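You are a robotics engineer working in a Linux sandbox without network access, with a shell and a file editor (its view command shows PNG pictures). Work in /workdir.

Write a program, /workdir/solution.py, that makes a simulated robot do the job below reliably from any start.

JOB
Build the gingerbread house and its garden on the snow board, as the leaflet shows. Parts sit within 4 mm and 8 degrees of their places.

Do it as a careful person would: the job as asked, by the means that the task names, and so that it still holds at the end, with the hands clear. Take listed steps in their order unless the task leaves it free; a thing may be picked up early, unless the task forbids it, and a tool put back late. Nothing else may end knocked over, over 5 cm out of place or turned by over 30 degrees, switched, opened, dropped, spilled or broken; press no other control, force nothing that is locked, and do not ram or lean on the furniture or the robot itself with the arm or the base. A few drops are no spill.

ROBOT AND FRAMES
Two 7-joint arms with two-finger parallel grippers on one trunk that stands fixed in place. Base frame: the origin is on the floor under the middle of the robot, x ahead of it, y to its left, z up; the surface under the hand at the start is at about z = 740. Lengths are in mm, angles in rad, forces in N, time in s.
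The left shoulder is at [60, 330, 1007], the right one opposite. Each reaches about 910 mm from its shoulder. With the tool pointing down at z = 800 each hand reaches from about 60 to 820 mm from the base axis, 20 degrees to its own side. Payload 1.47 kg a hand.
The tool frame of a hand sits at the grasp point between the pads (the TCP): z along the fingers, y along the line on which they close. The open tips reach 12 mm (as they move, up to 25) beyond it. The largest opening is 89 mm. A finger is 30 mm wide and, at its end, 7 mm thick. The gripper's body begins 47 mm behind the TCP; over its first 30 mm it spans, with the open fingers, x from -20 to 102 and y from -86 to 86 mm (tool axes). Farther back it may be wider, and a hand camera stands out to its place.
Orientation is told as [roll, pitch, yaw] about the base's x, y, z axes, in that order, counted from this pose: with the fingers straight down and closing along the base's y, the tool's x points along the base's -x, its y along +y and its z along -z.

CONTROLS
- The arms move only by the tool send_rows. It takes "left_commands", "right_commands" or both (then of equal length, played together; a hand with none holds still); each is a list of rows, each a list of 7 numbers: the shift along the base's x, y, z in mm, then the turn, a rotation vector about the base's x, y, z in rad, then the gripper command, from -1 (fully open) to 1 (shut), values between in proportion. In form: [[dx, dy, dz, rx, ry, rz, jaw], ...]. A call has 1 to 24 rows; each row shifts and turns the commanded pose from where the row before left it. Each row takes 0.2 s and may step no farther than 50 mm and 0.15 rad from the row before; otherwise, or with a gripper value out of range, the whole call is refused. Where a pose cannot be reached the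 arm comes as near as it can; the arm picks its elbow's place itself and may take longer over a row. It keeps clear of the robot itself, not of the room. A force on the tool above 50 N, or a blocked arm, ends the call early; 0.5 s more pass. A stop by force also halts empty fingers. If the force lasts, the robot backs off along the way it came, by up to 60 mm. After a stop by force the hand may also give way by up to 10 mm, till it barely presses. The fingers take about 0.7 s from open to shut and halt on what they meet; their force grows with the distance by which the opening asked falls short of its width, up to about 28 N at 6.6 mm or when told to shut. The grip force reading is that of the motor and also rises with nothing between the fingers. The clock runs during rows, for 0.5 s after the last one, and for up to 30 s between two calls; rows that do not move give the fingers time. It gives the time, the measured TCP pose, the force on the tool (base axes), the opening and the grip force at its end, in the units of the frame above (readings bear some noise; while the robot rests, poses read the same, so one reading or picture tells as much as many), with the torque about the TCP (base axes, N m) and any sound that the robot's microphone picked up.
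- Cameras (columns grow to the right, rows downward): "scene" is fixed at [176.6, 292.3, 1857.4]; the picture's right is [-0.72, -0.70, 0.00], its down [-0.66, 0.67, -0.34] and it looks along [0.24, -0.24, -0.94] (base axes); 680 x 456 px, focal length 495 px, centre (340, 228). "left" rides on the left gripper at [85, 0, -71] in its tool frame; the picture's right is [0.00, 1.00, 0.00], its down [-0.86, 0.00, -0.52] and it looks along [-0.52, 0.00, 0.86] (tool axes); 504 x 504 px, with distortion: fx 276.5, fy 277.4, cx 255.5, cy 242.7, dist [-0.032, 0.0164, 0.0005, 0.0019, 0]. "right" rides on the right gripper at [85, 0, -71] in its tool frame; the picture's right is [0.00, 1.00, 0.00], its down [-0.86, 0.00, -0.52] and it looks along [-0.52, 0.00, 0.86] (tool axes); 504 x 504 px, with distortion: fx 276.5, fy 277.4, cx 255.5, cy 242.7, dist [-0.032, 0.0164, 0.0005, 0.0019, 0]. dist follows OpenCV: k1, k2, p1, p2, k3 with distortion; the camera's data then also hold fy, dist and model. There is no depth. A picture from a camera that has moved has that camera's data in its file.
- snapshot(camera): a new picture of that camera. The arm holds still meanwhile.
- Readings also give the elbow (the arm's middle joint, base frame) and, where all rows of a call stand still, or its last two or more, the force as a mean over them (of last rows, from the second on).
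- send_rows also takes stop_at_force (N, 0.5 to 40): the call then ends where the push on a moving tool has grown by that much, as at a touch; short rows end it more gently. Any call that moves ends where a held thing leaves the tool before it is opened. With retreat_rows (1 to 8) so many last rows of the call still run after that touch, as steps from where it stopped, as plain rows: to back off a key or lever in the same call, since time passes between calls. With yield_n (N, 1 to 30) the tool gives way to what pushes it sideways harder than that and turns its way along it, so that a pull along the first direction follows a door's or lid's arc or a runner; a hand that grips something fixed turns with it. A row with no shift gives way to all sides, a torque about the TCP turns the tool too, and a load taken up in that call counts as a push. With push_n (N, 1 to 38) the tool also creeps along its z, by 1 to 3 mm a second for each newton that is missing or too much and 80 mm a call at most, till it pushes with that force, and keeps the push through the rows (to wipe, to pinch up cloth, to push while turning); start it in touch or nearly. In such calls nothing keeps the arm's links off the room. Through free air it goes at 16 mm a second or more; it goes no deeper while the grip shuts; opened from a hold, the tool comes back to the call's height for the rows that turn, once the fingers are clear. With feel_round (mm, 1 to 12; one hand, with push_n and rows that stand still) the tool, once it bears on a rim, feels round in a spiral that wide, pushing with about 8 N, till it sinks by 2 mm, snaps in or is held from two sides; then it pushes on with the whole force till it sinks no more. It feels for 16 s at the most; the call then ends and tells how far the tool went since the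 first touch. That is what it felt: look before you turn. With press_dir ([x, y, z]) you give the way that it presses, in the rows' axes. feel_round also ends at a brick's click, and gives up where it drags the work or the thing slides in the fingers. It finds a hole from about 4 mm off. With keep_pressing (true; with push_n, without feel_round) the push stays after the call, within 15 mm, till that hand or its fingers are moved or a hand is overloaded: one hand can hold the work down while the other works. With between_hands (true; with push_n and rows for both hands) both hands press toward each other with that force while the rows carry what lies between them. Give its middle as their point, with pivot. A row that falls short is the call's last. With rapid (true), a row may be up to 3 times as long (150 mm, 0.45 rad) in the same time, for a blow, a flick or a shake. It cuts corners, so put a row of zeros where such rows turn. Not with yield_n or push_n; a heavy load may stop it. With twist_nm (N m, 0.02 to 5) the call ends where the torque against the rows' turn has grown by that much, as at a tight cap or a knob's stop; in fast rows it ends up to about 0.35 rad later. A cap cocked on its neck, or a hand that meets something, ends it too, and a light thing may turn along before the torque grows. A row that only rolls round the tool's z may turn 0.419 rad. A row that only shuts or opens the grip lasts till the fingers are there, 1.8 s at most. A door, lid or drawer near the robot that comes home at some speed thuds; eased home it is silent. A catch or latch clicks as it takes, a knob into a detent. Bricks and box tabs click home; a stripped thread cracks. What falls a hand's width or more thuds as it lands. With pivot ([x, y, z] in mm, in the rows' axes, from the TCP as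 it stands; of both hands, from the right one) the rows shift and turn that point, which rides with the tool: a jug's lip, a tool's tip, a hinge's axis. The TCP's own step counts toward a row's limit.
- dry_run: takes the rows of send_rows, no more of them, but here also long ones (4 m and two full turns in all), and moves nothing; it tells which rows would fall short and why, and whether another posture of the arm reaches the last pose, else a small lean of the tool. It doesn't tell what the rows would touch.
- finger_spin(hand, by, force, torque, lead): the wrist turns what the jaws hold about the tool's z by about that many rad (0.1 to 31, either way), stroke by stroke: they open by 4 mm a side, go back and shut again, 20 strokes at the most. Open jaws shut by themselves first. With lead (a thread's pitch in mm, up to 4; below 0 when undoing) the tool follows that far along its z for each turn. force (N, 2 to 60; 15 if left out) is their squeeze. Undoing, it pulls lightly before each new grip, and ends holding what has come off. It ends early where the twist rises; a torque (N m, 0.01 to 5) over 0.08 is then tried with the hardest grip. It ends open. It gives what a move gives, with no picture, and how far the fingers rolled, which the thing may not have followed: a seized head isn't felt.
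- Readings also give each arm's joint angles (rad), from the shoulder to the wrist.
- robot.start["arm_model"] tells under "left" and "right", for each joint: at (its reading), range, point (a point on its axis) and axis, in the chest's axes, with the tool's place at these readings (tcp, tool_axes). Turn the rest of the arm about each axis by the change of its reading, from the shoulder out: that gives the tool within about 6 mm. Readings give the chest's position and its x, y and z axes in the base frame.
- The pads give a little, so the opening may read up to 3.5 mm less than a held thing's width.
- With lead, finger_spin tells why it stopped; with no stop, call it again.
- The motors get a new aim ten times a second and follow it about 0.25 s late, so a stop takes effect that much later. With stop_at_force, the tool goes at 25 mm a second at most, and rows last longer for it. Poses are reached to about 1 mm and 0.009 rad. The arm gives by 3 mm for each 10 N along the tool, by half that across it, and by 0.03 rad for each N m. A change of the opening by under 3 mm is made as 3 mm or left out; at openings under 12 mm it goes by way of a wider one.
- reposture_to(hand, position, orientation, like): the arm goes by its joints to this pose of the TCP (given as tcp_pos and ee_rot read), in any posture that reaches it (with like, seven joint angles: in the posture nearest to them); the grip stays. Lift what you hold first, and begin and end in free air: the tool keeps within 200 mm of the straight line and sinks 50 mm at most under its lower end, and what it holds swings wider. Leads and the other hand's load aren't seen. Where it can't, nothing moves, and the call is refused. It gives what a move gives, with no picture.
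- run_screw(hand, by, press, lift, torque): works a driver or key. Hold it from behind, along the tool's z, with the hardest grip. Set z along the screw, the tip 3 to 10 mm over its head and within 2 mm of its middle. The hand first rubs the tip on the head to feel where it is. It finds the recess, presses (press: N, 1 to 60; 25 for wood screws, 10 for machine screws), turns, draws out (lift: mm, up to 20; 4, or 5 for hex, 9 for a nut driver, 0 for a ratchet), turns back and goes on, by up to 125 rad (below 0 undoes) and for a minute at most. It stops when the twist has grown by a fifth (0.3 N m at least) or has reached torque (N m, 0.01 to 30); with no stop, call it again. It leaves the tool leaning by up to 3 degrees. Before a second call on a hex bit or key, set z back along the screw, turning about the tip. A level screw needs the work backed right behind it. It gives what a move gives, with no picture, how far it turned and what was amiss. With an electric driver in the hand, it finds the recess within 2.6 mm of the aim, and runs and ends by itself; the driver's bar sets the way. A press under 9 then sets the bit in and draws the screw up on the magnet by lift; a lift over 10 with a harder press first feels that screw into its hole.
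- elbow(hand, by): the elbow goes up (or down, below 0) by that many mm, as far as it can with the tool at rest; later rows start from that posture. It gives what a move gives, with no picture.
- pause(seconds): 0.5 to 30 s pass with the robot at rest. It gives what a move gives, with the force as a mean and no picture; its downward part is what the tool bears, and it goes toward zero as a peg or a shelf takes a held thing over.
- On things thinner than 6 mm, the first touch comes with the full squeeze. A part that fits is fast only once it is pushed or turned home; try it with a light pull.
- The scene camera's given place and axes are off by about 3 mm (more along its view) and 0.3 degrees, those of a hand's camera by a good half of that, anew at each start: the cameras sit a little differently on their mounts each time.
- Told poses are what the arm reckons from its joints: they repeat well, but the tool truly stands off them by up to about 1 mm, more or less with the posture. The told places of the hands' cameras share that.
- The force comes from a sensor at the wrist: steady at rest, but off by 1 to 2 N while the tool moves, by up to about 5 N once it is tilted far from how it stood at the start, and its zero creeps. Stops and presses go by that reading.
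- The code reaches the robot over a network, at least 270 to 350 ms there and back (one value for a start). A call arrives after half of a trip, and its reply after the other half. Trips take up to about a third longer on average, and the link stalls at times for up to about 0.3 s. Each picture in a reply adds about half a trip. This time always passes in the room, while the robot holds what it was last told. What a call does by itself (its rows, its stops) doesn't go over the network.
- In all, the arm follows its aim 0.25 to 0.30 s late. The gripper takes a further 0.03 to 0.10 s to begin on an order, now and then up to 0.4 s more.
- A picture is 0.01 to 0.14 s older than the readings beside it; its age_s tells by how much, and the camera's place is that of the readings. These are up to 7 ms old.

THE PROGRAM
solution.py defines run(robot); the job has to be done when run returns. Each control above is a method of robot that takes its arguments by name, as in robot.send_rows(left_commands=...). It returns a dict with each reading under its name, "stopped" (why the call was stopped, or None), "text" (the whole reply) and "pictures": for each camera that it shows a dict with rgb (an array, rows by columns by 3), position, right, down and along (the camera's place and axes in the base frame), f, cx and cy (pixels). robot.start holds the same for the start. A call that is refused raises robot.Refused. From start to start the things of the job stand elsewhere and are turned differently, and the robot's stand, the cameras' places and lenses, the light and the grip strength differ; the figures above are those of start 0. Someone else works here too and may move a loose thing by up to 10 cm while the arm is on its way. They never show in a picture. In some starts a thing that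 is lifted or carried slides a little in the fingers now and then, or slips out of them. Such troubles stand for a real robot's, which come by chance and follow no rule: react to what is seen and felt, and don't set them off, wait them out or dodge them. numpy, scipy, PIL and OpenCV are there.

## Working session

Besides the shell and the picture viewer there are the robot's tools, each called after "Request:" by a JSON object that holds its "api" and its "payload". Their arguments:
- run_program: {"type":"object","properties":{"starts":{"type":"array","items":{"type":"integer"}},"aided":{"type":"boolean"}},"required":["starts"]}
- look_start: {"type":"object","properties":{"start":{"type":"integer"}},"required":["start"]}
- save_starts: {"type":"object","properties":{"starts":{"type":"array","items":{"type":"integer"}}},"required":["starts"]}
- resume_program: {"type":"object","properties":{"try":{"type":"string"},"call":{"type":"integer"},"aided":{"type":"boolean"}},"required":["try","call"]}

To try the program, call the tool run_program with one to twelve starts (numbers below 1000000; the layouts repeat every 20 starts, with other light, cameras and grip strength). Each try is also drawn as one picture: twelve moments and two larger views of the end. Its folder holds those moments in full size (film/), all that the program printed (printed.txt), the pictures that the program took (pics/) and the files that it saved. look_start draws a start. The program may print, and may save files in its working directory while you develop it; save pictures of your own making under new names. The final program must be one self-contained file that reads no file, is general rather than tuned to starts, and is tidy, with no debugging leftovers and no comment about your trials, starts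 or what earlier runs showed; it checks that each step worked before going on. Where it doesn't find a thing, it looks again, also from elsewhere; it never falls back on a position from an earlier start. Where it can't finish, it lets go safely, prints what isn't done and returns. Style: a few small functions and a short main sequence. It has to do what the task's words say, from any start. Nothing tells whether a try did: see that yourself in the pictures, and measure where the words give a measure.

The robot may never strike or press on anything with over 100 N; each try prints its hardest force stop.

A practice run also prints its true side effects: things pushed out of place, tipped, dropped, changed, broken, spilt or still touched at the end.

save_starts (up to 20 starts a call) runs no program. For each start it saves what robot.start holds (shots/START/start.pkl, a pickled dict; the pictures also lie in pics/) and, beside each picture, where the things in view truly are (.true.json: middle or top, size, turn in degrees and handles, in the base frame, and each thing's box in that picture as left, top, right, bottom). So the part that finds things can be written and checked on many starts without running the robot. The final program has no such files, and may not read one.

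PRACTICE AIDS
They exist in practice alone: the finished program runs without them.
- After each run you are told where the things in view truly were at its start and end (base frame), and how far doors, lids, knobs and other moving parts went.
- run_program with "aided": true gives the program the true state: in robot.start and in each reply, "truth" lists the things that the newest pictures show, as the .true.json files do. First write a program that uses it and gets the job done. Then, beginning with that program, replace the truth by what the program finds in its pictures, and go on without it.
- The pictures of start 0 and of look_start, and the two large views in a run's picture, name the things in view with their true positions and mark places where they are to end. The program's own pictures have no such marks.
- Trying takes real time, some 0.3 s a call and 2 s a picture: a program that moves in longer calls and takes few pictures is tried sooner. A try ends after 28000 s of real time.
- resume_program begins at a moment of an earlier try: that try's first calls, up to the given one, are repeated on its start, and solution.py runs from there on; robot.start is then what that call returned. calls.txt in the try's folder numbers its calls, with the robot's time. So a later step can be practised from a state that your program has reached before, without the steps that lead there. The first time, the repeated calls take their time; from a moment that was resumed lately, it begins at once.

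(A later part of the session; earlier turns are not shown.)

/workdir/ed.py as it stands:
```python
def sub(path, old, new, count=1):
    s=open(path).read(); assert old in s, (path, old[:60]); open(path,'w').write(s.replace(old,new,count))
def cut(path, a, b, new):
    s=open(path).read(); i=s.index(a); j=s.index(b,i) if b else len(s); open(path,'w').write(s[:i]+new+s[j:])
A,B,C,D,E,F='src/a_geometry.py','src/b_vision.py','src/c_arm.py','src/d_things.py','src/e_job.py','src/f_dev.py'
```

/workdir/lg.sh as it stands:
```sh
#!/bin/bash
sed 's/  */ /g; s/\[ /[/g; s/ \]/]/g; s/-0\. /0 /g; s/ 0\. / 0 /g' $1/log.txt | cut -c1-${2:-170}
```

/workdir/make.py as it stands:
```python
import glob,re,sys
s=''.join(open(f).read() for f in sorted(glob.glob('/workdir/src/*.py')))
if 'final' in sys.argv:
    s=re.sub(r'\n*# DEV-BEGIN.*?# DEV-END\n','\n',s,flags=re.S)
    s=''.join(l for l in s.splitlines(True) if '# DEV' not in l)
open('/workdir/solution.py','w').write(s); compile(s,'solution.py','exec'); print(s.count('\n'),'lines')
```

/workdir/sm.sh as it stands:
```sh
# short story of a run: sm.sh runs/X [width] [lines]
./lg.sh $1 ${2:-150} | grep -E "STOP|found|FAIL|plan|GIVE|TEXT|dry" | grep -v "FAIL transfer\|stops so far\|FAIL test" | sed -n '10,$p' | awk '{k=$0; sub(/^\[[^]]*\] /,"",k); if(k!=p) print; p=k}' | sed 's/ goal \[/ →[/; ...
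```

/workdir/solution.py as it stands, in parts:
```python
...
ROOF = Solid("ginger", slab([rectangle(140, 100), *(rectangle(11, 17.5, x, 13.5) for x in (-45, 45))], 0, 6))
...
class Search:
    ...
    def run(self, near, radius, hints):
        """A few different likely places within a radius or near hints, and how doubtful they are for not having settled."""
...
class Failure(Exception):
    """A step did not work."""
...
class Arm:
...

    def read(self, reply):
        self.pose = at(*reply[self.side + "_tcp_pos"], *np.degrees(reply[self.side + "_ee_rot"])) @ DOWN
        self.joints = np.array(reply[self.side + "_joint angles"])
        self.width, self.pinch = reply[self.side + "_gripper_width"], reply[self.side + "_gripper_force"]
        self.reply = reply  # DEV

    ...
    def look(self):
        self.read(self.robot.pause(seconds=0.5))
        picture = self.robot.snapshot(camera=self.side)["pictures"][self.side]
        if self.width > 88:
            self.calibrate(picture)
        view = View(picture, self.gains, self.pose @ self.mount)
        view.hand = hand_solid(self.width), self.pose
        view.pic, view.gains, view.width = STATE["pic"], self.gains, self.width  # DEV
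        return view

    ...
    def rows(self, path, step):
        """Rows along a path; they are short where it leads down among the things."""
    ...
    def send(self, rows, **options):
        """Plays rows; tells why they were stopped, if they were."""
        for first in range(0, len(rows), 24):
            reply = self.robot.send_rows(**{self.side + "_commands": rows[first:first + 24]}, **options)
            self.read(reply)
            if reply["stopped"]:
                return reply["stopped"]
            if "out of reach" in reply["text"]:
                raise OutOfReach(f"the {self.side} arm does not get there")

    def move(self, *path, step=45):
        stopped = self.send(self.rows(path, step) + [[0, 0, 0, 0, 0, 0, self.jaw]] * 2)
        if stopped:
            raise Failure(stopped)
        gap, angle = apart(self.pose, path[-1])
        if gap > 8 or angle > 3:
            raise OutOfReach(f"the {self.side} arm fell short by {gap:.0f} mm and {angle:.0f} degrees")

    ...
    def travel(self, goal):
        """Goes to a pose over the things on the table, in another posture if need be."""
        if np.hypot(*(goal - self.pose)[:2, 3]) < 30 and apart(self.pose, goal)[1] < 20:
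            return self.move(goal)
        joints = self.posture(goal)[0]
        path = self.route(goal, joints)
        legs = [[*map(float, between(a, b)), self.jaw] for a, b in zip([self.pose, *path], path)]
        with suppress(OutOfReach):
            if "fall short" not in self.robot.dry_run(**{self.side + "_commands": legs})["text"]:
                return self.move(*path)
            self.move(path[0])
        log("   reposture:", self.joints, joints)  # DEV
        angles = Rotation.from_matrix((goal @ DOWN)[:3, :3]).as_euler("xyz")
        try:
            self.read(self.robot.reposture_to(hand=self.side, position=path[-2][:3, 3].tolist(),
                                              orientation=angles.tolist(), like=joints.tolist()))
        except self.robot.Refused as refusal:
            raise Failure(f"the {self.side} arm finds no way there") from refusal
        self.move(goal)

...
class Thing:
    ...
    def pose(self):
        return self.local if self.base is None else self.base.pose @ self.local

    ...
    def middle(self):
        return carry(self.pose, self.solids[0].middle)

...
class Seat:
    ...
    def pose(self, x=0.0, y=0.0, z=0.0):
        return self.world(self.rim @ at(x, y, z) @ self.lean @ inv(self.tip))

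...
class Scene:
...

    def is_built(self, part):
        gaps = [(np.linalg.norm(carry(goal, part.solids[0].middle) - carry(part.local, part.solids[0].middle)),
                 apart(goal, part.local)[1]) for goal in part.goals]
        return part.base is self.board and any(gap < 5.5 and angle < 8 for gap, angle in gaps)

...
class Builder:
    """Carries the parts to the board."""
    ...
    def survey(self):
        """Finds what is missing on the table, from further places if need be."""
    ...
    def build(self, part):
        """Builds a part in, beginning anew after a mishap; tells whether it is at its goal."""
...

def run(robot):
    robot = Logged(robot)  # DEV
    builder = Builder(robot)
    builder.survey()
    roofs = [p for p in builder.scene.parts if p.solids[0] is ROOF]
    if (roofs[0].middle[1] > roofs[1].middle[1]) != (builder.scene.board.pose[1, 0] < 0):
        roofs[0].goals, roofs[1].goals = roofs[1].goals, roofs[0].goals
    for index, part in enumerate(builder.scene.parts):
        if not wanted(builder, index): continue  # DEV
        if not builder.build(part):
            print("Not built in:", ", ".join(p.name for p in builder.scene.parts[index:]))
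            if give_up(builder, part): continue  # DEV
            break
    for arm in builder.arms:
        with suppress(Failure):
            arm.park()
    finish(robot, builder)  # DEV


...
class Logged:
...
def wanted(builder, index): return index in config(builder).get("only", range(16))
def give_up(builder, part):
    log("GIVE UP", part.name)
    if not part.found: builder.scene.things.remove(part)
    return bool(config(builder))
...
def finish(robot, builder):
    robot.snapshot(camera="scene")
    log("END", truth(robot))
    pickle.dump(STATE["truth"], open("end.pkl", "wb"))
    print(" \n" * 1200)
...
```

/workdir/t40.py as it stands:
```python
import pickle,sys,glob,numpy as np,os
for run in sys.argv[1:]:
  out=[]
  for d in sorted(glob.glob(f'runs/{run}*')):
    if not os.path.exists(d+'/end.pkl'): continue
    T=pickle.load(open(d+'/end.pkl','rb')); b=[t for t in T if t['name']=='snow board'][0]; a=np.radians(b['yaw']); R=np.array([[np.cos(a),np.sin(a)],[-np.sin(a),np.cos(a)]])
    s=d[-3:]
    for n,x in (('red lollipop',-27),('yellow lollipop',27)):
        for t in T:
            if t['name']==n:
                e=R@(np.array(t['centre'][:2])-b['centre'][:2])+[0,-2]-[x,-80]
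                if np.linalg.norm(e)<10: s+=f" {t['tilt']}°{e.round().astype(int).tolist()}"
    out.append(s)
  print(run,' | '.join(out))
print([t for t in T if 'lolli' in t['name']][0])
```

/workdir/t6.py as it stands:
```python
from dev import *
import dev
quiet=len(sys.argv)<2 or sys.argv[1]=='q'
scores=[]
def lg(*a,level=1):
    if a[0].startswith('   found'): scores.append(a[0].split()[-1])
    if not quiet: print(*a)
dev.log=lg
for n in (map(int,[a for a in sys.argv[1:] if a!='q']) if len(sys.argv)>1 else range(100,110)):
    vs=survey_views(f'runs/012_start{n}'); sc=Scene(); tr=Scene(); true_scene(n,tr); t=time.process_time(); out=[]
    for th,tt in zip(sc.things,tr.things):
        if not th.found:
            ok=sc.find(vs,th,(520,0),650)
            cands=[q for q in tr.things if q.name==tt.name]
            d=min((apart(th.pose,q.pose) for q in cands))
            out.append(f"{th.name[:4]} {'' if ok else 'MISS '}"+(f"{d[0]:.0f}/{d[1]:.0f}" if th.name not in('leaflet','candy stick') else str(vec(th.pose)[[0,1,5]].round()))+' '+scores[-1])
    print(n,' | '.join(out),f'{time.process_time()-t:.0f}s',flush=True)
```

View /workdir/tmp/a.png

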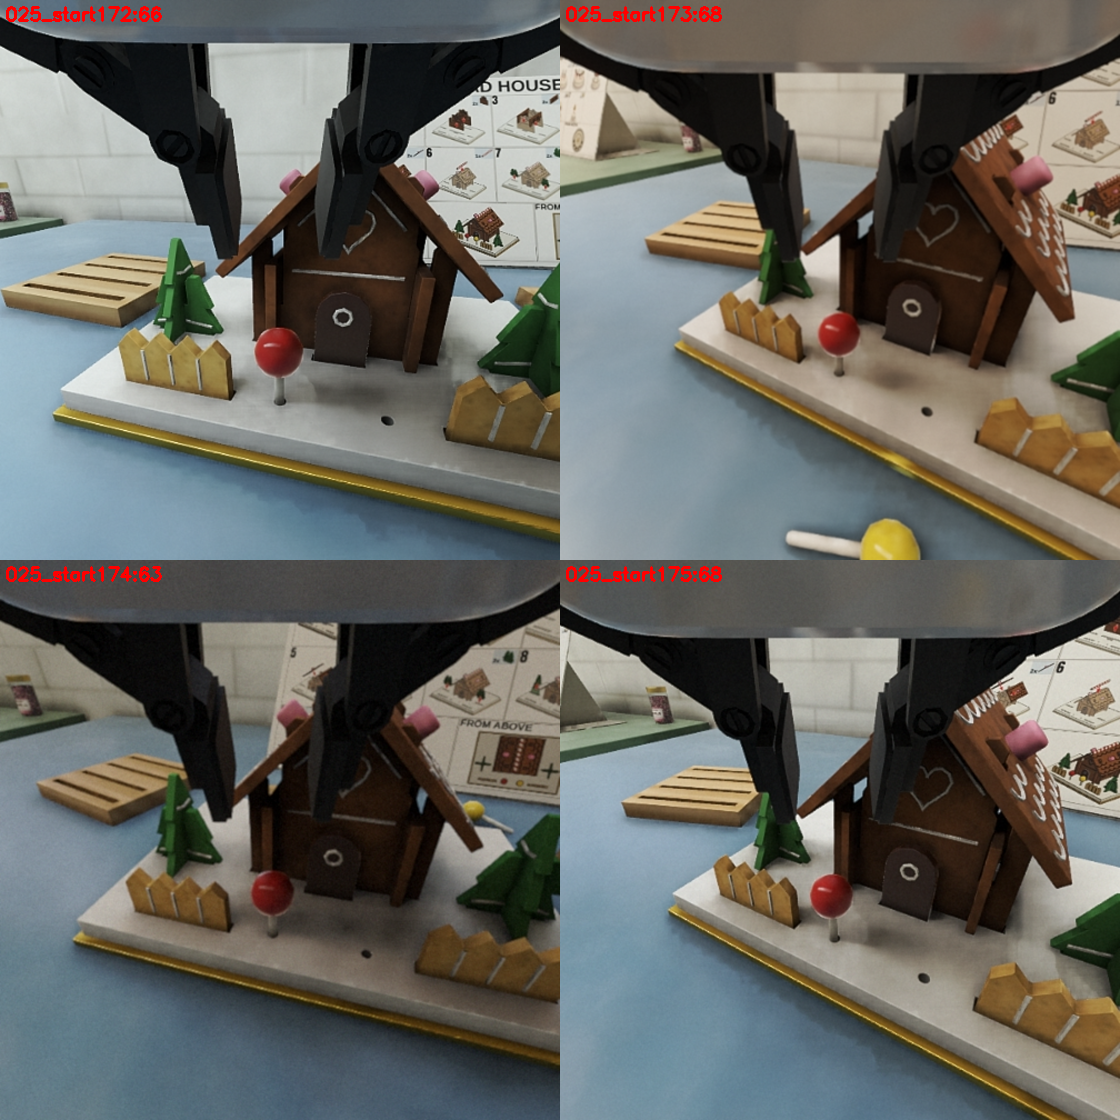

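```bash
cd /workdir; cat > tmp/e3.py <<'EOF'
import sys; sys.path.insert(0,'/workdir')
from ed import *
cut(E,'def run(robot):',None,'''def run(robot):
    robot = Logged(robot)  # DEV
    builder = Builder(robot)
    with suppress(Failure):
        builder.survey()
    builder.scene.allot_roofs()
    parts = builder.scene.parts
    for index, part in enumerate(parts):
        if not wanted(builder, index): continue  # DEV
        if not builder.build(part):
            print("Not built in:", ", ".join(left.name for left in parts[index:]))
            if give_up(builder, part): continue  # DEV
            break
    for arm in builder.arms:
        with suppress(Failure):
            arm.park()
    finish(robot, builder)  # DEV
''')
sub(E,'''    def is_built(self, part):''','''    def allot_roofs(self):
        """Gives each roof panel the side of the house that is nearer to it."""
        first, second = (part for part in self.parts if part.solids[0] is ROOF)
        if (first.middle[1] > second.middle[1]) != (self.board.pose[1, 0] < 0):
            first.goals, second.goals = second.goals, first.goals

    def is_built(self, part):''')
sub(C,'''    def read(self, reply):''','''    def ask(self, control, **arguments):
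        try:
            return getattr(self.robot, control)(**arguments)
        except self.robot.Refused as refusal:
            raise Failure(f"{control} was refused for the {self.side} arm: {refusal}") from refusal

    def read(self, reply):''')
sub(C,'reply = self.robot.send_rows(**{self.side + "_commands": rows[first:first + 24]}, **options)','reply = self.ask("send_rows", **{self.side + "_commands": rows[first:first + 24]}, **options)')
sub(C,'self.robot.dry_run(**{self.side + "_commands": legs})["text"]','self.ask("dry_run", **{self.side + "_commands": legs})["text"]')
cut(C,'''        try:
            self.read(self.robot.reposture_to''','''        self.move(goal)

    def park''','''        self.read(self.ask("reposture_to", hand=self.side, position=path[-2][:3, 3].tolist(),
                           orientation=angles.tolist(), like=joints.tolist()))
''')
sub(C,'self.read(self.robot.pause(seconds=0.5))','self.read(self.ask("pause", seconds=0.5))')
sub(C,'self.robot.snapshot(camera=self.side)["pictures"]','self.ask("snapshot", camera=self.side)["pictures"]')
EOF
python3 tmp/e3.py && python3 make.py; export OMP_NUM_THREADS=1; NOLOG=0 python3 t6.py q 100 | cut -c1-230; cp -r src old/src_026; python3 -m pyflakes solution.py 2>&1 | head
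```

```text
1597 lines
100 snow 1/0 0.77 | wall 3/1 0.31 | gard 1/0 0.46 | leaf [ 703. -106.  -92.] 0.42 | roof 1/0 0.58 | roof 2/1 0.41 | cand [591. 169.  71.] 0.49 | red  2/3 0.57 | yell 1/4 0.76 28s
python3.13: No module named pyflakes
```

Request:
{"api": "run_program", "payload": {"starts": [184,185,186,187,188,189,190,191,196,192,193,194], "aided": true}}

```text
start 184: the program ran to its end; ended at 1315 s after 599 calls; force stops 0; side effects: none; picture: runs/026_start184/film.png
truly, at the start (base frame, mm): snow board middle [467.0, 92.0, 750.0], turned -84.0 degrees; gable wall middle [600.0, 401.0, 814.0], turned -107.0 degrees; gable wall middle [636.0, 390.0, 814.0], turned -107.0 degrees; chocolate door panel middle [569.0, -147.0, 777.0], turned -90.0 degrees; lower tree piece middle [529.0, -252.0, 774.0], turned -90.0 degrees; lower tree piece middle [569.0, -252.0, 774.0], turned -90.0 degrees; biscuit fence middle [609.0, -147.0, 769.0], turned -90.0 degrees; biscuit fence middle [649.0, -147.0, 769.0], turned -90.0 degrees; side wall middle [527.0, 423.0, 777.0], turned -107.0 degrees; roof panel middle [389.0, 431.0, 751.0], turned -118.0 degrees; upper tree piece middle [609.0, -252.0, 781.0], turned -90.0 degrees; side wall middle [564.0, 412.0, 777.0], turned -107.0 degrees; roof panel middle [387.0, -257.0, 751.0], turned -4.0 degrees; upper tree piece middle [649.0, -252.0, 781.0], turned -90.0 degrees; red lollipop middle [299.0, 137.0, 748.0], turned 3.0 degrees; yellow lollipop middle [312.0, -18.0, 748.0], turned -9.0 degrees
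truly, at the end (base frame, mm): snow board middle [467.0, 92.0, 750.0], turned -84.0 degrees; gable wall middle [448.0, 90.0, 815.0], turned 95.0 degrees; gable wall middle [537.0, 98.0, 815.0], turned 95.0 degrees; chocolate door panel middle [434.0, 88.0, 778.0], turned -84.0 degrees; lower tree piece middle [436.0, 203.0, 775.0], turned -85.0 degrees; lower tree piece middle [458.0, -23.0, 775.0], turned 96.0 degrees; biscuit fence middle [379.0, 169.0, 770.0], turned 96.0 degrees; biscuit fence middle [396.0, -1.0, 770.0], turned 96.0 degrees; side wall middle [489.0, 137.0, 790.0], turned -175.0 degrees; roof panel middle [487.0, 137.0, 856.0], turned -175.0 degrees; upper tree piece middle [436.0, 204.0, 795.0], turned -175.0 degrees; side wall middle [497.0, 51.0, 790.0], turned -175.0 degrees; roof panel middle [499.0, 51.0, 856.0], turned 5.0 degrees; upper tree piece middle [458.0, -23.0, 795.0], turned -174.0 degrees; red lollipop middle [389.0, 111.0, 776.0], turned 129.0 degrees; yellow lollipop middle [392.0, 57.0, 775.0], turned 159.0 degrees
Trouble with the roof panel: the fingers missed it

start 185: the program ran to its end; ended at 1159 s after 532 calls; force stops 0; side effects: none; picture: runs/026_start185/film.png
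truly, at the start (base frame, mm): snow board middle [483.0, 38.0, 750.0], turned -90.0 degrees; gable wall middle [620.0, 319.0, 814.0], turned -76.0 degrees; gable wall middle [657.0, 328.0, 814.0], turned -76.0 degrees; chocolate door panel middle [523.0, -221.0, 777.0], turned -66.0 degrees; lower tree piece middle [530.0, -333.0, 774.0], turned -66.0 degrees; lower tree piece middle [566.0, -316.0, 774.0], turned -66.0 degrees; biscuit fence middle [559.0, -204.0, 769.0], turned -66.0 degrees; biscuit fence middle [596.0, -187.0, 769.0], turned -66.0 degrees; side wall middle [546.0, 300.0, 777.0], turned -76.0 degrees; roof panel middle [334.0, 447.0, 751.0], turned -80.0 degrees; upper tree piece middle [603.0, -300.0, 781.0], turned -66.0 degrees; side wall middle [583.0, 309.0, 777.0], turned -76.0 degrees; roof panel middle [356.0, -323.0, 751.0], turned -10.0 degrees; upper tree piece middle [639.0, -283.0, 781.0], turned -66.0 degrees; red lollipop middle [337.0, -69.0, 748.0], turned -14.0 degrees; yellow lollipop middle [323.0, 197.0, 748.0], turned -41.0 degrees
truly, at the end (base frame, mm): snow board middle [483.0, 38.0, 750.0], turned -90.0 degrees; gable wall middle [464.0, 38.0, 815.0], turned -90.0 degrees; gable wall middle [554.0, 39.0, 815.0], turned -90.0 degrees; chocolate door panel middle [451.0, 38.0, 778.0], turned 90.0 degrees; lower tree piece middle [462.0, 152.0, 775.0], turned 90.0 degrees; lower tree piece middle [464.0, -75.0, 775.0], turned -89.0 degrees; biscuit fence middle [403.0, 124.0, 770.0], turned 90.0 degrees; biscuit fence middle [404.0, -48.0, 770.0], turned 90.0 degrees; roof panel middle [509.0, 82.0, 856.0], turned -180.0 degrees; upper tree piece middle [462.0, 153.0, 795.0], turned 0.0 degrees; roof panel middle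 [509.0, -5.0, 856.0], turned 0.0 degrees; upper tree piece middle [465.0, -75.0, 795.0], turned 1.0 degrees; red lollipop middle [405.0, 65.0, 775.0], turned 79.0 degrees; yellow lollipop middle [405.0, 11.0, 775.0], turned 49.0 degrees; candy stick middle [509.0, 38.0, 891.0], turned 90.0 degrees

start 186: the program ran to its end; ended at 1382 s after 643 calls; force stops 0; side effects: none; picture: runs/026_start186/film.png
truly, at the start (base frame, mm): snow board middle [510.0, -63.0, 750.0], turned 82.0 degrees; gable wall middle [628.0, 214.0, 814.0], turned -85.0 degrees; gable wall middle [666.0, 217.0, 814.0], turned -85.0 degrees; chocolate door panel middle [565.0, -326.0, 777.0], turned -80.0 degrees; lower tree piece middle [544.0, -437.0, 774.0], turned -80.0 degrees; lower tree piece middle [583.0, -430.0, 774.0], turned -80.0 degrees; biscuit fence middle [604.0, -319.0, 769.0], turned -80.0 degrees; biscuit fence middle [643.0, -312.0, 769.0], turned -80.0 degrees; side wall middle [552.0, 208.0, 777.0], turned -85.0 degrees; roof panel middle [430.0, 187.0, 751.0], turned -166.0 degrees; upper tree piece middle [623.0, -423.0, 781.0], turned -80.0 degrees; side wall middle [590.0, 211.0, 777.0], turned -85.0 degrees; roof panel middle [406.0, -315.0, 751.0], turned -89.0 degrees; upper tree piece middle [662.0, -415.0, 781.0], turned -80.0 degrees; red lollipop middle [399.0, -455.0, 748.0], turned 44.0 degrees; yellow lollipop middle [646.0, -491.0, 755.0], turned -5.0 degrees
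truly, at the end (base frame, mm): snow board middle [510.0, -63.0, 750.0], turned 82.0 degrees; gable wall middle [530.0, -65.0, 815.0], turned -98.0 degrees; gable wall middle [441.0, -54.0, 815.0], turned -98.0 degrees; chocolate door panel middle [543.0, -67.0, 778.0], turned -98.0 degrees; lower tree piece middle [515.0, -179.0, 775.0], turned -98.0 degrees; lower tree piece middle [544.0, 47.0, 775.0], turned 82.0 degrees; biscuit fence middle [578.0, -159.0, 770.0], turned -98.0 degrees; biscuit fence middle [600.0, 11.0, 770.0], turned -98.0 degrees; side wall middle [480.0, -103.0, 790.0], turned -8.0 degrees; roof panel middle [490.0, -16.0, 856.0], turned 172.0 degrees; upper tree piece middle [515.0, -179.0, 795.0], turned -8.0 degrees; side wall middle [491.0, -17.0, 790.0], turned -8.0 degrees; roof panel middle [481.0, -103.0, 856.0], turned -8.0 degrees; upper tree piece middle [544.0, 47.0, 795.0], turned -8.0 degrees; red lollipop middle [585.0, -100.0, 776.0], turned -109.0 degrees; yellow lollipop middle [589.0, -47.0, 776.0], turned -139.0 degrees
Trouble with the roof panel: the fingers missed it

start 187: the program ran to its end; ended at 1238 s after 569 calls; force stops 0; side effects: none; picture: runs/026_start187/film.png
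truly, at the start (base frame, mm): snow board middle [431.0, 6.0, 750.0], turned -89.0 degrees; gable wall middle [562.0, 299.0, 814.0], turned -75.0 degrees; gable wall middle [599.0, 308.0, 814.0], turned -75.0 degrees; chocolate door panel middle [430.0, -228.0, 777.0], turned -90.0 degrees; lower tree piece middle [390.0, -332.0, 774.0], turned -90.0 degrees; lower tree piece middle [430.0, -333.0, 774.0], turned -90.0 degrees; biscuit fence middle [470.0, -228.0, 769.0], turned -90.0 degrees; biscuit fence middle [510.0, -228.0, 769.0], turned -90.0 degrees; side wall middle [489.0, 280.0, 777.0], turned -75.0 degrees; roof panel middle [344.0, 319.0, 751.0], turned -150.0 degrees; upper tree piece middle [470.0, -333.0, 781.0], turned -90.0 degrees; side wall middle [525.0, 289.0, 777.0], turned -75.0 degrees; roof panel middle [299.0, -252.0, 751.0], turned -93.0 degrees; upper tree piece middle [510.0, -333.0, 781.0], turned -90.0 degrees; red lollipop middle [280.0, -128.0, 748.0], turned -137.0 degrees; yellow lollipop middle [573.0, -463.0, 748.0], turned 105.0 degrees
truly, at the end (base frame, mm): snow board middle [431.0, 6.0, 750.0], turned -89.0 degrees; gable wall middle [412.0, 5.0, 815.0], turned -89.0 degrees; gable wall middle [502.0, 7.0, 815.0], turned -89.0 degrees; chocolate door panel middle [398.0, 4.0, 778.0], turned 91.0 degrees; lower tree piece middle [409.0, 119.0, 775.0], turned 91.0 degrees; lower tree piece middle [414.0, -108.0, 775.0], turned -89.0 degrees; biscuit fence middle [349.0, 89.0, 770.0], turned 92.0 degrees; biscuit fence middle [353.0, -82.0, 770.0], turned 91.0 degrees; side wall middle [457.0, 49.0, 790.0], turned 2.0 degrees; roof panel middle [456.0, 49.0, 856.0], turned -179.0 degrees; upper tree piece middle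 [409.0, 119.0, 795.0], turned 1.0 degrees; side wall middle [459.0, -37.0, 790.0], turned 1.0 degrees; roof panel middle [459.0, -38.0, 856.0], turned 1.0 degrees; upper tree piece middle [414.0, -108.0, 795.0], turned 2.0 degrees; red lollipop middle [353.0, 31.0, 775.0], turned 110.0 degrees; yellow lollipop middle [354.0, -23.0, 775.0], turned 50.0 degrees

start 188: the program ran to its end; ended at 1225 s after 576 calls; force stops 0; side effects: none; picture: runs/026_start188/film.png
truly, at the start (base frame, mm): snow board middle [449.0, 100.0, 750.0], turned 98.0 degrees; gable wall middle [562.0, 395.0, 814.0], turned -111.0 degrees; gable wall middle [598.0, 381.0, 814.0], turned -111.0 degrees; chocolate door panel middle [560.0, -162.0, 777.0], turned -82.0 degrees; lower tree piece middle [536.0, -271.0, 774.0], turned -82.0 degrees; lower tree piece middle [575.0, -266.0, 774.0], turned -82.0 degrees; biscuit fence middle [600.0, -156.0, 769.0], turned -82.0 degrees; biscuit fence middle [639.0, -150.0, 769.0], turned -82.0 degrees; side wall middle [491.0, 422.0, 777.0], turned -111.0 degrees; roof panel middle [347.0, 479.0, 751.0], turned 120.0 degrees; upper tree piece middle [615.0, -260.0, 781.0], turned -82.0 degrees; side wall middle [527.0, 408.0, 777.0], turned -111.0 degrees; roof panel middle [407.0, -177.0, 751.0], turned -98.0 degrees; upper tree piece middle [655.0, -254.0, 781.0], turned -82.0 degrees; red lollipop middle [357.0, -312.0, 748.0], turned 12.0 degrees; yellow lollipop middle [279.0, -153.0, 748.0], turned 9.0 degrees
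truly, at the end (base frame, mm): snow board middle [449.0, 100.0, 750.0], turned 98.0 degrees; gable wall middle [469.0, 103.0, 815.0], turned 97.0 degrees; gable wall middle [380.0, 92.0, 815.0], turned 98.0 degrees; chocolate door panel middle [482.0, 105.0, 778.0], turned 97.0 degrees; lower tree piece middle [484.0, -9.0, 775.0], turned -82.0 degrees; lower tree piece middle [455.0, 216.0, 775.0], turned -82.0 degrees; biscuit fence middle [540.0, 26.0, 770.0], turned -82.0 degrees; biscuit fence middle [517.0, 196.0, 770.0], turned 97.0 degrees; side wall middle [430.0, 54.0, 790.0], turned -172.0 degrees; roof panel middle [419.0, 141.0, 856.0], turned -173.0 degrees; upper tree piece middle [486.0, -10.0, 795.0], turned 8.0 degrees; side wall middle [420.0, 140.0, 790.0], turned -173.0 degrees; roof panel middle [431.0, 54.0, 856.0], turned 7.0 degrees; upper tree piece middle [455.0, 217.0, 795.0], turned -172.0 degrees; red lollipop middle [530.0, 83.0, 775.0], turned -170.0 degrees; yellow lollipop middle [521.0, 136.0, 776.0], turned -139.0 degrees

start 189: the program ran to its end; ended at 1450 s after 622 calls; force stops 0; side effects: none; picture: runs/026_start189/film.png
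truly, at the start (base frame, mm): snow board middle [525.0, -2.0, 750.0], turned -73.0 degrees; gable wall middle [710.0, 296.0, 814.0], turned -71.0 degrees; gable wall middle [745.0, 308.0, 814.0], turned -71.0 degrees; chocolate door panel middle [620.0, -240.0, 777.0], turned -90.0 degrees; lower tree piece middle [580.0, -345.0, 774.0], turned -90.0 degrees; lower tree piece middle [620.0, -345.0, 774.0], turned -90.0 degrees; biscuit fence middle [660.0, -240.0, 769.0], turned -90.0 degrees; biscuit fence middle [700.0, -240.0, 769.0], turned -90.0 degrees; side wall middle [638.0, 271.0, 777.0], turned -71.0 degrees; roof panel middle [477.0, 329.0, 751.0], turned 162.0 degrees; upper tree piece middle [660.0, -345.0, 781.0], turned -90.0 degrees; side wall middle [674.0, 283.0, 777.0], turned -71.0 degrees; roof panel middle [454.0, -305.0, 751.0], turned 142.0 degrees; upper tree piece middle [700.0, -345.0, 781.0], turned -90.0 degrees; red lollipop middle [635.0, -452.0, 748.0], turned 67.0 degrees; yellow lollipop middle [746.0, -105.0, 748.0], turned 134.0 degrees
truly, at the end (base frame, mm): snow board middle [526.0, -3.0, 750.0], turned -73.0 degrees; gable wall middle [507.0, -8.0, 815.0], turned -73.0 degrees; gable wall middle [593.0, 18.0, 815.0], turned -73.0 degrees; chocolate door panel middle [494.0, -13.0, 778.0], turned -73.0 degrees; lower tree piece middle [473.0, 100.0, 775.0], turned 107.0 degrees; lower tree piece middle [539.0, -117.0, 775.0], turned -73.0 degrees; biscuit fence middle [424.0, 56.0, 770.0], turned 107.0 degrees; biscuit fence middle [475.0, -108.0, 770.0], turned 107.0 degrees; roof panel middle [537.0, 46.0, 856.0], turned -163.0 degrees; upper tree piece middle [473.0, 101.0, 795.0], turned 18.0 degrees; side wall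 middle [562.0, -37.0, 790.0], turned 17.0 degrees; roof panel middle [564.0, -36.0, 856.0], turned 17.0 degrees; upper tree piece middle [539.0, -118.0, 795.0], turned 17.0 degrees; red lollipop middle [443.0, 0.0, 775.0], turned 141.0 degrees; yellow lollipop middle [459.0, -52.0, 775.0], turned 66.0 degrees; candy stick middle [551.0, 5.0, 891.0], turned 107.0 degrees
Trouble with the yellow lollipop: no grip reaches both its place and its goal

start 190: the program ran to its end; ended at 1295 s after 579 calls; force stops 0; side effects: none; picture: runs/026_start190/film.png
truly, at the start (base frame, mm): snow board middle [453.0, 2.0, 750.0], turned -84.0 degrees; gable wall middle [613.0, 273.0, 814.0], turned -84.0 degrees; gable wall middle [650.0, 277.0, 814.0], turned -84.0 degrees; chocolate door panel middle [561.0, -280.0, 777.0], turned -104.0 degrees; lower tree piece middle [498.0, -372.0, 774.0], turned -104.0 degrees; lower tree piece middle [537.0, -382.0, 774.0], turned -104.0 degrees; biscuit fence middle [600.0, -289.0, 769.0], turned -104.0 degrees; biscuit fence middle [639.0, -298.0, 769.0], turned -104.0 degrees; side wall middle [537.0, 265.0, 777.0], turned -84.0 degrees; roof panel middle [420.0, 392.0, 751.0], turned 7.0 degrees; upper tree piece middle [576.0, -391.0, 781.0], turned -104.0 degrees; side wall middle [575.0, 269.0, 777.0], turned -84.0 degrees; roof panel middle [362.0, -346.0, 751.0], turned -105.0 degrees; upper tree piece middle [614.0, -401.0, 781.0], turned -104.0 degrees; red lollipop middle [287.0, -192.0, 748.0], turned -63.0 degrees; yellow lollipop middle [292.0, 46.0, 748.0], turned 171.0 degrees
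truly, at the end (base frame, mm): snow board middle [453.0, 2.0, 750.0], turned -84.0 degrees; gable wall middle [433.0, -1.0, 815.0], turned -84.0 degrees; gable wall middle [523.0, 9.0, 815.0], turned -84.0 degrees; chocolate door panel middle [420.0, -3.0, 778.0], turned 96.0 degrees; lower tree piece middle [421.0, 112.0, 775.0], turned -84.0 degrees; lower tree piece middle [445.0, -113.0, 775.0], turned 96.0 degrees; biscuit fence middle [364.0, 78.0, 770.0], turned 96.0 degrees; biscuit fence middle [382.0, -92.0, 770.0], turned 96.0 degrees; side wall middle [474.0, 47.0, 790.0], turned 6.0 degrees; roof panel middle [473.0, 47.0, 856.0], turned -174.0 degrees; upper tree piece middle [421.0, 113.0, 795.0], turned -174.0 degrees; side wall middle [482.0, -39.0, 790.0], turned 6.0 degrees; roof panel middle [484.0, -39.0, 856.0], turned 6.0 degrees; upper tree piece middle [445.0, -112.0, 795.0], turned -174.0 degrees; red lollipop middle [373.0, 20.0, 775.0], turned 114.0 degrees; yellow lollipop middle [380.0, -34.0, 776.0], turned 69.0 degrees

start 191: the program ran to its end; ended at 1205 s after 549 calls; force stops 0; side effects: none; picture: runs/026_start191/film.png
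truly, at the start (base frame, mm): snow board middle [377.0, 68.0, 750.0], turned 179.0 degrees; gable wall middle [615.0, 310.0, 814.0], turned -102.0 degrees; gable wall middle [653.0, 302.0, 814.0], turned -102.0 degrees; chocolate door panel middle [456.0, -204.0, 777.0], turned -90.0 degrees; lower tree piece middle [416.0, -309.0, 774.0], turned -90.0 degrees; lower tree piece middle [456.0, -309.0, 774.0], turned -90.0 degrees; biscuit fence middle [496.0, -204.0, 769.0], turned -90.0 degrees; biscuit fence middle [536.0, -205.0, 769.0], turned -90.0 degrees; side wall middle [541.0, 326.0, 777.0], turned -102.0 degrees; roof panel middle [406.0, 300.0, 751.0], turned 77.0 degrees; upper tree piece middle [496.0, -309.0, 781.0], turned -90.0 degrees; side wall middle [578.0, 318.0, 777.0], turned -102.0 degrees; roof panel middle [322.0, -140.0, 751.0], turned -89.0 degrees; upper tree piece middle [536.0, -310.0, 781.0], turned -90.0 degrees; red lollipop middle [512.0, -89.0, 748.0], turned -41.0 degrees; yellow lollipop middle [630.0, -232.0, 748.0], turned -33.0 degrees
truly, at the end (base frame, mm): snow board middle [377.0, 68.0, 750.0], turned 179.0 degrees; gable wall middle [377.0, 87.0, 815.0], turned 179.0 degrees; gable wall middle [376.0, -3.0, 815.0], turned 179.0 degrees; chocolate door panel middle [377.0, 100.0, 778.0], turned 179.0 degrees; lower tree piece middle [491.0, 85.0, 775.0], turned 179.0 degrees; lower tree piece middle [264.0, 90.0, 775.0], turned -1.0 degrees; biscuit fence middle [464.0, 146.0, 770.0], turned -1.0 degrees; biscuit fence middle [293.0, 149.0, 770.0], turned -1.0 degrees; side wall middle [420.0, 41.0, 790.0], turned 89.0 degrees; roof panel middle [333.0, 43.0, 856.0], turned -91.0 degrees; upper tree piece middle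 [491.0, 85.0, 795.0], turned -91.0 degrees; side wall middle [334.0, 44.0, 790.0], turned 89.0 degrees; roof panel middle [420.0, 42.0, 856.0], turned 89.0 degrees; upper tree piece middle [265.0, 91.0, 795.0], turned -91.0 degrees; red lollipop middle [407.0, 146.0, 776.0], turned -87.0 degrees; yellow lollipop middle [351.0, 146.0, 775.0], turned 62.0 degrees

start 196: the program ran to its end; ended at 1490 s after 692 calls; force stops 0; side effects: none; picture: runs/026_start196/film.png
truly, at the start (base frame, mm): snow board middle [385.0, 15.0, 750.0], turned -94.0 degrees; gable wall middle [572.0, 296.0, 814.0], turned -78.0 degrees; gable wall middle [609.0, 304.0, 814.0], turned -78.0 degrees; chocolate door panel middle [494.0, -228.0, 777.0], turned -81.0 degrees; lower tree piece middle [471.0, -338.0, 774.0], turned -81.0 degrees; lower tree piece middle [510.0, -332.0, 774.0], turned -81.0 degrees; biscuit fence middle [534.0, -222.0, 769.0], turned -81.0 degrees; biscuit fence middle [573.0, -216.0, 769.0], turned -81.0 degrees; side wall middle [498.0, 280.0, 777.0], turned -78.0 degrees; roof panel middle [347.0, 357.0, 751.0], turned -142.0 degrees; upper tree piece middle [550.0, -326.0, 781.0], turned -81.0 degrees; side wall middle [535.0, 288.0, 777.0], turned -78.0 degrees; roof panel middle [357.0, -244.0, 751.0], turned 91.0 degrees; upper tree piece middle [589.0, -320.0, 781.0], turned -81.0 degrees; red lollipop middle [399.0, -443.0, 748.0], turned 104.0 degrees; yellow lollipop middle [256.0, -308.0, 748.0], turned -109.0 degrees
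truly, at the end (base frame, mm): snow board middle [385.0, 14.0, 750.0], turned -94.0 degrees; gable wall middle [365.0, 15.0, 815.0], turned -94.0 degrees; gable wall middle [455.0, 9.0, 815.0], turned -94.0 degrees; lower tree piece middle [372.0, 129.0, 775.0], turned 86.0 degrees; lower tree piece middle [357.0, -97.0, 775.0], turned -94.0 degrees; biscuit fence middle [311.0, 106.0, 770.0], turned 86.0 degrees; biscuit fence middle [299.0, -65.0, 770.0], turned 86.0 degrees; roof panel middle [414.0, 56.0, 856.0], turned 176.0 degrees; upper tree piece middle [372.0, 130.0, 795.0], turned -5.0 degrees; side wall middle [407.0, -30.0, 790.0], turned -4.0 degrees; roof panel middle [406.0, -31.0, 856.0], turned -4.0 degrees; upper tree piece middle [358.0, -98.0, 795.0], turned -4.0 degrees; red lollipop middle [310.0, 46.0, 776.0], turned 89.0 degrees; yellow lollipop middle [305.0, -7.0, 775.0], turned 45.0 degrees; candy stick middle [413.0, 12.0, 891.0], turned 86.0 degrees
ound no way there; nothing moved
Trouble with the yellow lollipop: the left arm does not get there

start 192: the program ran to its end; ended at 1915 s after 587 calls; force stops 0; side effects: none; picture: runs/026_start192/film.png
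truly, at the start (base frame, mm): snow board middle [424.0, 61.0, 750.0], turned -93.0 degrees; gable wall middle [532.0, 317.0, 814.0], turned -96.0 degrees; gable wall middle [570.0, 313.0, 814.0], turned -96.0 degrees; chocolate door panel middle [472.0, -179.0, 777.0], turned -84.0 degrees; lower tree piece middle [444.0, -288.0, 774.0], turned -84.0 degrees; lower tree piece middle [483.0, -283.0, 774.0], turned -84.0 degrees; biscuit fence middle [512.0, -175.0, 769.0], turned -84.0 degrees; biscuit fence middle [552.0, -170.0, 769.0], turned -84.0 degrees; side wall middle [456.0, 324.0, 777.0], turned -96.0 degrees; roof panel middle [324.0, 414.0, 751.0], turned 151.0 degrees; upper tree piece middle [523.0, -279.0, 781.0], turned -84.0 degrees; side wall middle [494.0, 321.0, 777.0], turned -96.0 degrees; roof panel middle [321.0, -304.0, 751.0], turned 92.0 degrees; upper tree piece middle [563.0, -275.0, 781.0], turned -84.0 degrees; red lollipop middle [403.0, -413.0, 748.0], turned -68.0 degrees; yellow lollipop middle [344.0, -127.0, 748.0], turned -92.0 degrees
truly, at the end (base frame, mm): snow board middle [425.0, 61.0, 750.0], turned -93.0 degrees; gable wall middle [470.0, 151.0, 763.0], turned 97.0 degrees; gable wall middle [495.0, 57.0, 815.0], turned 87.0 degrees; chocolate door panel middle [472.0, -179.0, 777.0], turned -84.0 degrees; lower tree piece middle [444.0, -288.0, 774.0], turned -84.0 degrees; lower tree piece middle [483.0, -283.0, 774.0], turned -84.0 degrees; biscuit fence middle [512.0, -175.0, 769.0], turned -84.0 degrees; biscuit fence middle [552.0, -170.0, 769.0], turned -84.0 degrees; side wall middle [456.0, 325.0, 777.0], turned -96.0 degrees; roof panel middle [324.0, 414.0, 751.0], turned 151.0 degrees; upper tree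 piece middle [523.0, -279.0, 781.0], turned -84.0 degrees; side wall middle [493.0, 321.0, 777.0], turned -96.0 degrees; roof panel middle [321.0, -304.0, 751.0], turned 92.0 degrees; upper tree piece middle [563.0, -275.0, 781.0], turned -84.0 degrees; red lollipop middle [403.0, -413.0, 748.0], turned -68.0 degrees; yellow lollipop middle [344.0, -127.0, 748.0], turned -92.0 degrees
stick, lower tree, lower tree, upper tree, upper tree, fence, fence, red lollipop, yellow lollipop

start 193: the program ran to its end; ended at 1260 s after 591 calls; force stops 0; side effects: none; picture: runs/026_start193/film.png
truly, at the start (base frame, mm): snow board middle [471.0, 8.0, 750.0], turned -88.0 degrees; gable wall middle [555.0, 284.0, 814.0], turned -75.0 degrees; gable wall middle [592.0, 294.0, 814.0], turned -75.0 degrees; chocolate door panel middle [512.0, -250.0, 777.0], turned -89.0 degrees; lower tree piece middle [475.0, -356.0, 774.0], turned -89.0 degrees; lower tree piece middle [515.0, -355.0, 774.0], turned -89.0 degrees; biscuit fence middle [552.0, -249.0, 769.0], turned -89.0 degrees; biscuit fence middle [592.0, -248.0, 769.0], turned -89.0 degrees; side wall middle [482.0, 264.0, 777.0], turned -75.0 degrees; roof panel middle [353.0, 300.0, 751.0], turned -91.0 degrees; upper tree piece middle [555.0, -354.0, 781.0], turned -89.0 degrees; side wall middle [519.0, 274.0, 777.0], turned -75.0 degrees; roof panel middle [351.0, -330.0, 751.0], turned -112.0 degrees; upper tree piece middle [595.0, -353.0, 781.0], turned -89.0 degrees; red lollipop middle [299.0, -158.0, 748.0], turned -179.0 degrees; yellow lollipop middle [325.0, -14.0, 748.0], turned 17.0 degrees
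truly, at the end (base frame, mm): snow board middle [471.0, 8.0, 750.0], turned -88.0 degrees; gable wall middle [452.0, 7.0, 815.0], turned -88.0 degrees; gable wall middle [542.0, 11.0, 815.0], turned -88.0 degrees; chocolate door panel middle [438.0, 6.0, 778.0], turned 92.0 degrees; lower tree piece middle [448.0, 121.0, 775.0], turned 92.0 degrees; lower tree piece middle [456.0, -106.0, 775.0], turned -88.0 degrees; biscuit fence middle [388.0, 91.0, 770.0], turned 92.0 degrees; biscuit fence middle [395.0, -80.0, 770.0], turned 92.0 degrees; side wall middle [496.0, 52.0, 790.0], turned 2.0 degrees; roof panel middle [494.0, 53.0, 856.0], turned -178.0 degrees; upper tree piece middle [449.0, 121.0, 795.0], turned 2.0 degrees; side wall middle [498.0, -34.0, 790.0], turned 2.0 degrees; roof panel middle [500.0, -34.0, 856.0], turned 2.0 degrees; upper tree piece middle [455.0, -106.0, 795.0], turned 2.0 degrees; red lollipop middle [393.0, 32.0, 775.0], turned 111.0 degrees; yellow lollipop middle [394.0, -22.0, 775.0], turned 51.0 degrees
Trouble with the roof panel: the fingers missed it

start 194: the program ran to its end; ended at 1307 s after 594 calls; force stops 0; side effects: none; picture: runs/026_start194/film.png
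truly, at the start (base frame, mm): snow board middle [516.0, 88.0, 750.0], turned -87.0 degrees; gable wall middle [648.0, 376.0, 814.0], turned -104.0 degrees; gable wall middle [685.0, 367.0, 814.0], turned -104.0 degrees; chocolate door panel middle [519.0, -156.0, 777.0], turned -85.0 degrees; lower tree piece middle [488.0, -264.0, 774.0], turned -85.0 degrees; lower tree piece middle [528.0, -261.0, 774.0], turned -85.0 degrees; biscuit fence middle [559.0, -153.0, 769.0], turned -85.0 degrees; biscuit fence middle [599.0, -150.0, 769.0], turned -85.0 degrees; side wall middle [574.0, 394.0, 777.0], turned -104.0 degrees; roof panel middle [432.0, 348.0, 751.0], turned -163.0 degrees; upper tree piece middle [567.0, -258.0, 781.0], turned -85.0 degrees; side wall middle [611.0, 385.0, 777.0], turned -104.0 degrees; roof panel middle [371.0, -215.0, 751.0], turned -104.0 degrees; upper tree piece middle [607.0, -254.0, 781.0], turned -85.0 degrees; red lollipop middle [695.0, -185.0, 748.0], turned 85.0 degrees; yellow lollipop middle [670.0, -57.0, 748.0], turned 153.0 degrees
truly, at the end (base frame, mm): snow board middle [516.0, 88.0, 750.0], turned -87.0 degrees; gable wall middle [496.0, 86.0, 815.0], turned 93.0 degrees; gable wall middle [586.0, 91.0, 815.0], turned 93.0 degrees; chocolate door panel middle [483.0, 86.0, 778.0], turned -87.0 degrees; lower tree piece middle [491.0, 200.0, 775.0], turned -87.0 degrees; lower tree piece middle [502.0, -26.0, 775.0], turned 93.0 degrees; biscuit fence middle [432.0, 169.0, 770.0], turned 93.0 degrees; biscuit fence middle [440.0, -2.0, 770.0], turned 93.0 degrees; roof panel middle [539.0, 132.0, 856.0], turned -177.0 degrees; upper tree piece middle [491.0, 201.0, 795.0], turned -178.0 degrees; roof panel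 middle [545.0, 45.0, 856.0], turned 3.0 degrees; upper tree piece middle [502.0, -26.0, 795.0], turned -177.0 degrees; red lollipop middle [436.0, 111.0, 775.0], turned -27.0 degrees; yellow lollipop middle [439.0, 57.0, 775.0], turned 51.0 degrees; candy stick middle [543.0, 89.0, 891.0], turned -87.0 degrees
d in row 24 (right hand): the held thing left the tool; the commanded pose is now the measured one
```

```bash
cd /workdir; python3 ev.py 026 | cut -c1-160; python3 t40.py 026 | head -1; ./sm.sh runs/026_start192 170 45
```

```text
026_start184 OK  1314.0 s fails 2 thuds 0 | 
026_start185 OK  1158.3 s fails 0 thuds 0 | 
026_start186 OK  1381.8 s fails 2 thuds 0 | 
026_start187 OK  1237.9 s fails 0 thuds 0 | 
026_start188 OK  1224.4 s fails 0 thuds 0 | upper t+113 [2, -2, 0] tilt 0
026_start189 OK  1448.8 s fails 1 thuds 0 | 
026_start190 OK  1294.2 s fails 0 thuds 0 | 
026_start191 OK  1204.5 s fails 0 thuds 0 | 
026_start192 BAD 1914.4 s fails 21 thuds 1 | gable w+0 [0, 90, 0] tilt 0; side wa+43 [-306, 29, -13] tilt 0; side wa-43 [-220, 29, -13] tilt 0; chocola+0 [237, 
026_start193 OK  1259.3 s fails 2 thuds 0 | 
026_start194 OK  1306.6 s fails 2 thuds 1 | 
026_start196 OK  1489.5 s fails 8 thuds 1 | 
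026 184 5°[0, 2] 0°[0, 0] | 185 0°[0, 0] 0°[0, 0] | 186 5°[1, -1] 4°[0, 2] | 187 0°[1, 0] 0°[1, 1] | 188 0°[-1, 0] 5°[-1, 2] | 189 0°[0, 0] 0°[0, 0] | 190 0°[1, 0] 5°[1, 2] | 191 5°[-2, -1] 0°[0, 0] | 192 | 193 0°[0, 1] 0°[0, 0] | 194 0°[0, -1] 0°[0, -1] | 196 5°[0, 1] 0°[0, 0]
[23.5 c14 p2] plan gable: left cost 0.28 grip 0 →[0. 68. -12. 0 0. 180.]
[126.2 c47 p6] plan gable: left cost 0.12 grip 0 →[0. -22. -12. 0 0. 180.]
[160.8 c62 p7] STOP stopped in row 7 (left hand): the held thing left the tool; the commanded pose is now the measured one
[160.8 c62 p7] TEXT ['heard: thud']
[160.8 c62 p7] FAIL stopped in row 7 (left hand): the held thing left the tool; the commanded pose is now the measured one true: [-66.9 -58.9 -166.4] yaw -22 tilt 0/3
[187.8 c78 p10] found gable None [396. 124.5 761.4 90.2 0 108.] 0.69 true: [0 1.9 -1.] yaw -0 tilt 90/90
[236.7 c85 p10] FAIL no grip reaches both its place and its goal true: [0 1.9 -1.] yaw -0 tilt 90/90
[270.9 c104 p13] found gable None [396.6 128.6 761.2 90. 0.1 106.9] 0.72 true: [-0.2 1.7 -0.] yaw 0 tilt 90/90
[327.0 c112 p13] FAIL no grip reaches both its place and its goal true: [-0.2 1.7 -0.] yaw 0 tilt 90/90
[357.6 c130 p16] found gable None [397.4 130. 761.5 89.9 0.1 106.3] 0.70 true: [-0.8 1.5 -0.2] yaw -0 tilt 90/90
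[409.5 c138 p16] FAIL no grip reaches both its place and its goal true: [-0.8 1.5 -0.2] yaw -0 tilt 90/90
[450.4 c158 p19] found gable None [397.2 130.7 762.2 90. 0 105.3] 0.72 true: [0.5 0.8 0.1] yaw -0 tilt 90/90
[503.9 c166 p19] FAIL no grip reaches both its place and its goal true: [0.5 0.8 0.1] yaw -0 tilt 90/90
[540.6 c185 p22] found gable None [397.8 133.1 762.4 90.1 0 104.5] 0.74 true: [-0.9 0.8 -0.1] yaw -0 tilt 90/90
[594.0 c193 p22] FAIL no grip reaches both its place and its goal true: [-0.9 0.8 -0.1] yaw -0 tilt 90/90
[638.1 c214 p25] found gable None [398.5 133.8 761.4 90. 0 103.3] 0.65 true: [-0.3 1.6 -0.] yaw -0 tilt 90/90
[688.1 c221 p25] FAIL no grip reaches both its place and its goal true: [-0.3 1.6 -0.] yaw -0 tilt 90/90
[725.2 c240 p28] found gable None [399.1 136.4 761. 90.1 0 102.3] 0.67 true: [-0.5 2.1 -1.] yaw -0 tilt 90/90
[774.6 c247 p28] FAIL no grip reaches both its place and its goal true: [-0.5 2.1 -1.] yaw -0 tilt 90/90
[823.3 c268 p31] found gable None [399.3 137.4 761.6 90.1 0.1 101.5] 0.71 true: [-0.7 1.6 -0.4] yaw -0 tilt 90/90
[875.7 c276 p31] FAIL no grip reaches both its place and its goal true: [-0.7 1.6 -0.4] yaw -0 tilt 90/90
[915.0 c296 p34] found gable None [400.2 139.3 762.1 90.1 0 100.4] 0.66 true: [-0.4 1. -0.4] yaw -0 tilt 90/90
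[969.6 c304 p34] FAIL no grip reaches both its place and its goal true: [-0.4 1. -0.4] yaw -0 tilt 90/90
[1009.0 c324 p37] found gable None [400.3 138.6 761.4 90.1 0 100.3] 0.70 true: [0.4 1.7 -0.4] yaw -0 tilt 90/90
[1061.2 c332 p37] FAIL no grip reaches both its place and its goal true: [0.4 1.7 -0.4] yaw -0 tilt 90/90
[1100.1 c352 p40] found gable None [400. 139.9 763. 90.2 0 99.7] 0.67 true: [-0.4 0.2 0.6] yaw 0 tilt 90/90
[1154.8 c360 p40] FAIL no grip reaches both its place and its goal true: [-0.4 0.2 0.6] yaw 0 tilt 90/90
[1191.5 c379 p43] found gable None [400.5 140.2 763.1 90.1 0 99.5] 0.67 true: [-1.3 -0.1 -0.1] yaw -0 tilt 90/90
[1245.0 c387 p43] FAIL no grip reaches both its place and its goal true: [-1.3 -0.1 -0.1] yaw -0 tilt 90/90
[1286.1 c407 p46] found gable None [401.9 139.7 761. 90.1 0 99.] 0.67 true: [-0.1 2.1 -0.4] yaw -0 tilt 90/90
[1339.4 c415 p46] FAIL no grip reaches both its place and its goal true: [-0.1 2.1 -0.4] yaw -0 tilt 90/90
[1378.5 c434 p49] found gable None [401.3 140.6 762. 90.1 0.1 98.7] 0.68 true: [-0.8 1.2 0.1] yaw 0 tilt 90/90
[1432.3 c442 p49] FAIL no grip reaches both its place and its goal true: [-0.8 1.2 0.1] yaw 0 tilt 90/90
[1480.2 c463 p52] found gable None [402.5 143. 761.6 90.1 0.1 97.5] 0.67 true: [-0.7 1.5 -0.3] yaw 1 tilt 90/90
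[1532.0 c471 p52] FAIL no grip reaches both its place and its goal true: [-0.7 1.5 -0.3] yaw 1 tilt 90/90
[1569.2 c490 p55] found gable None [403.4 142.9 761.1 90. -0.1 96.9] 0.60 true: [0. 1.9 -0.2] yaw 0 tilt 90/90
[1619.1 c497 p55] FAIL no grip reaches both its place and its goal true: [0. 1.9 -0.2] yaw 0 tilt 90/90
[1667.4 c518 p58] found gable None [403.3 143.1 761.6 90.2 0 97.] 0.68 true: [-0.4 1.6 -0.1] yaw -0 tilt 90/90
[1718.8 c526 p58] FAIL no grip reaches both its place and its goal true: [-0.4 1.6 -0.1] yaw -0 tilt 90/90
[1758.2 c546 p61] found gable None [403.6 143.4 761.4 90. 0 96.8] 0.65 true: [-0.4 1.7 -0.4] yaw 0 tilt 90/90
[1812.8 c554 p61] FAIL no grip reaches both its place and its goal true: [-0.4 1.7 -0.4] yaw 0 tilt 90/90
[1852.8 c574 p64] found gable None [403.4 142.9 761.4 91. -0.5 97.1] 0.56 true: [-0.2 2.8 -0.2] yaw -0 tilt 90/91
[1904.6 c582 p64] FAIL no grip reaches both its place and its goal true: [-0.2 2.8 -0.2] yaw -0 tilt 90/91
[1909.5 c584 p64] GIVE UP gable
```

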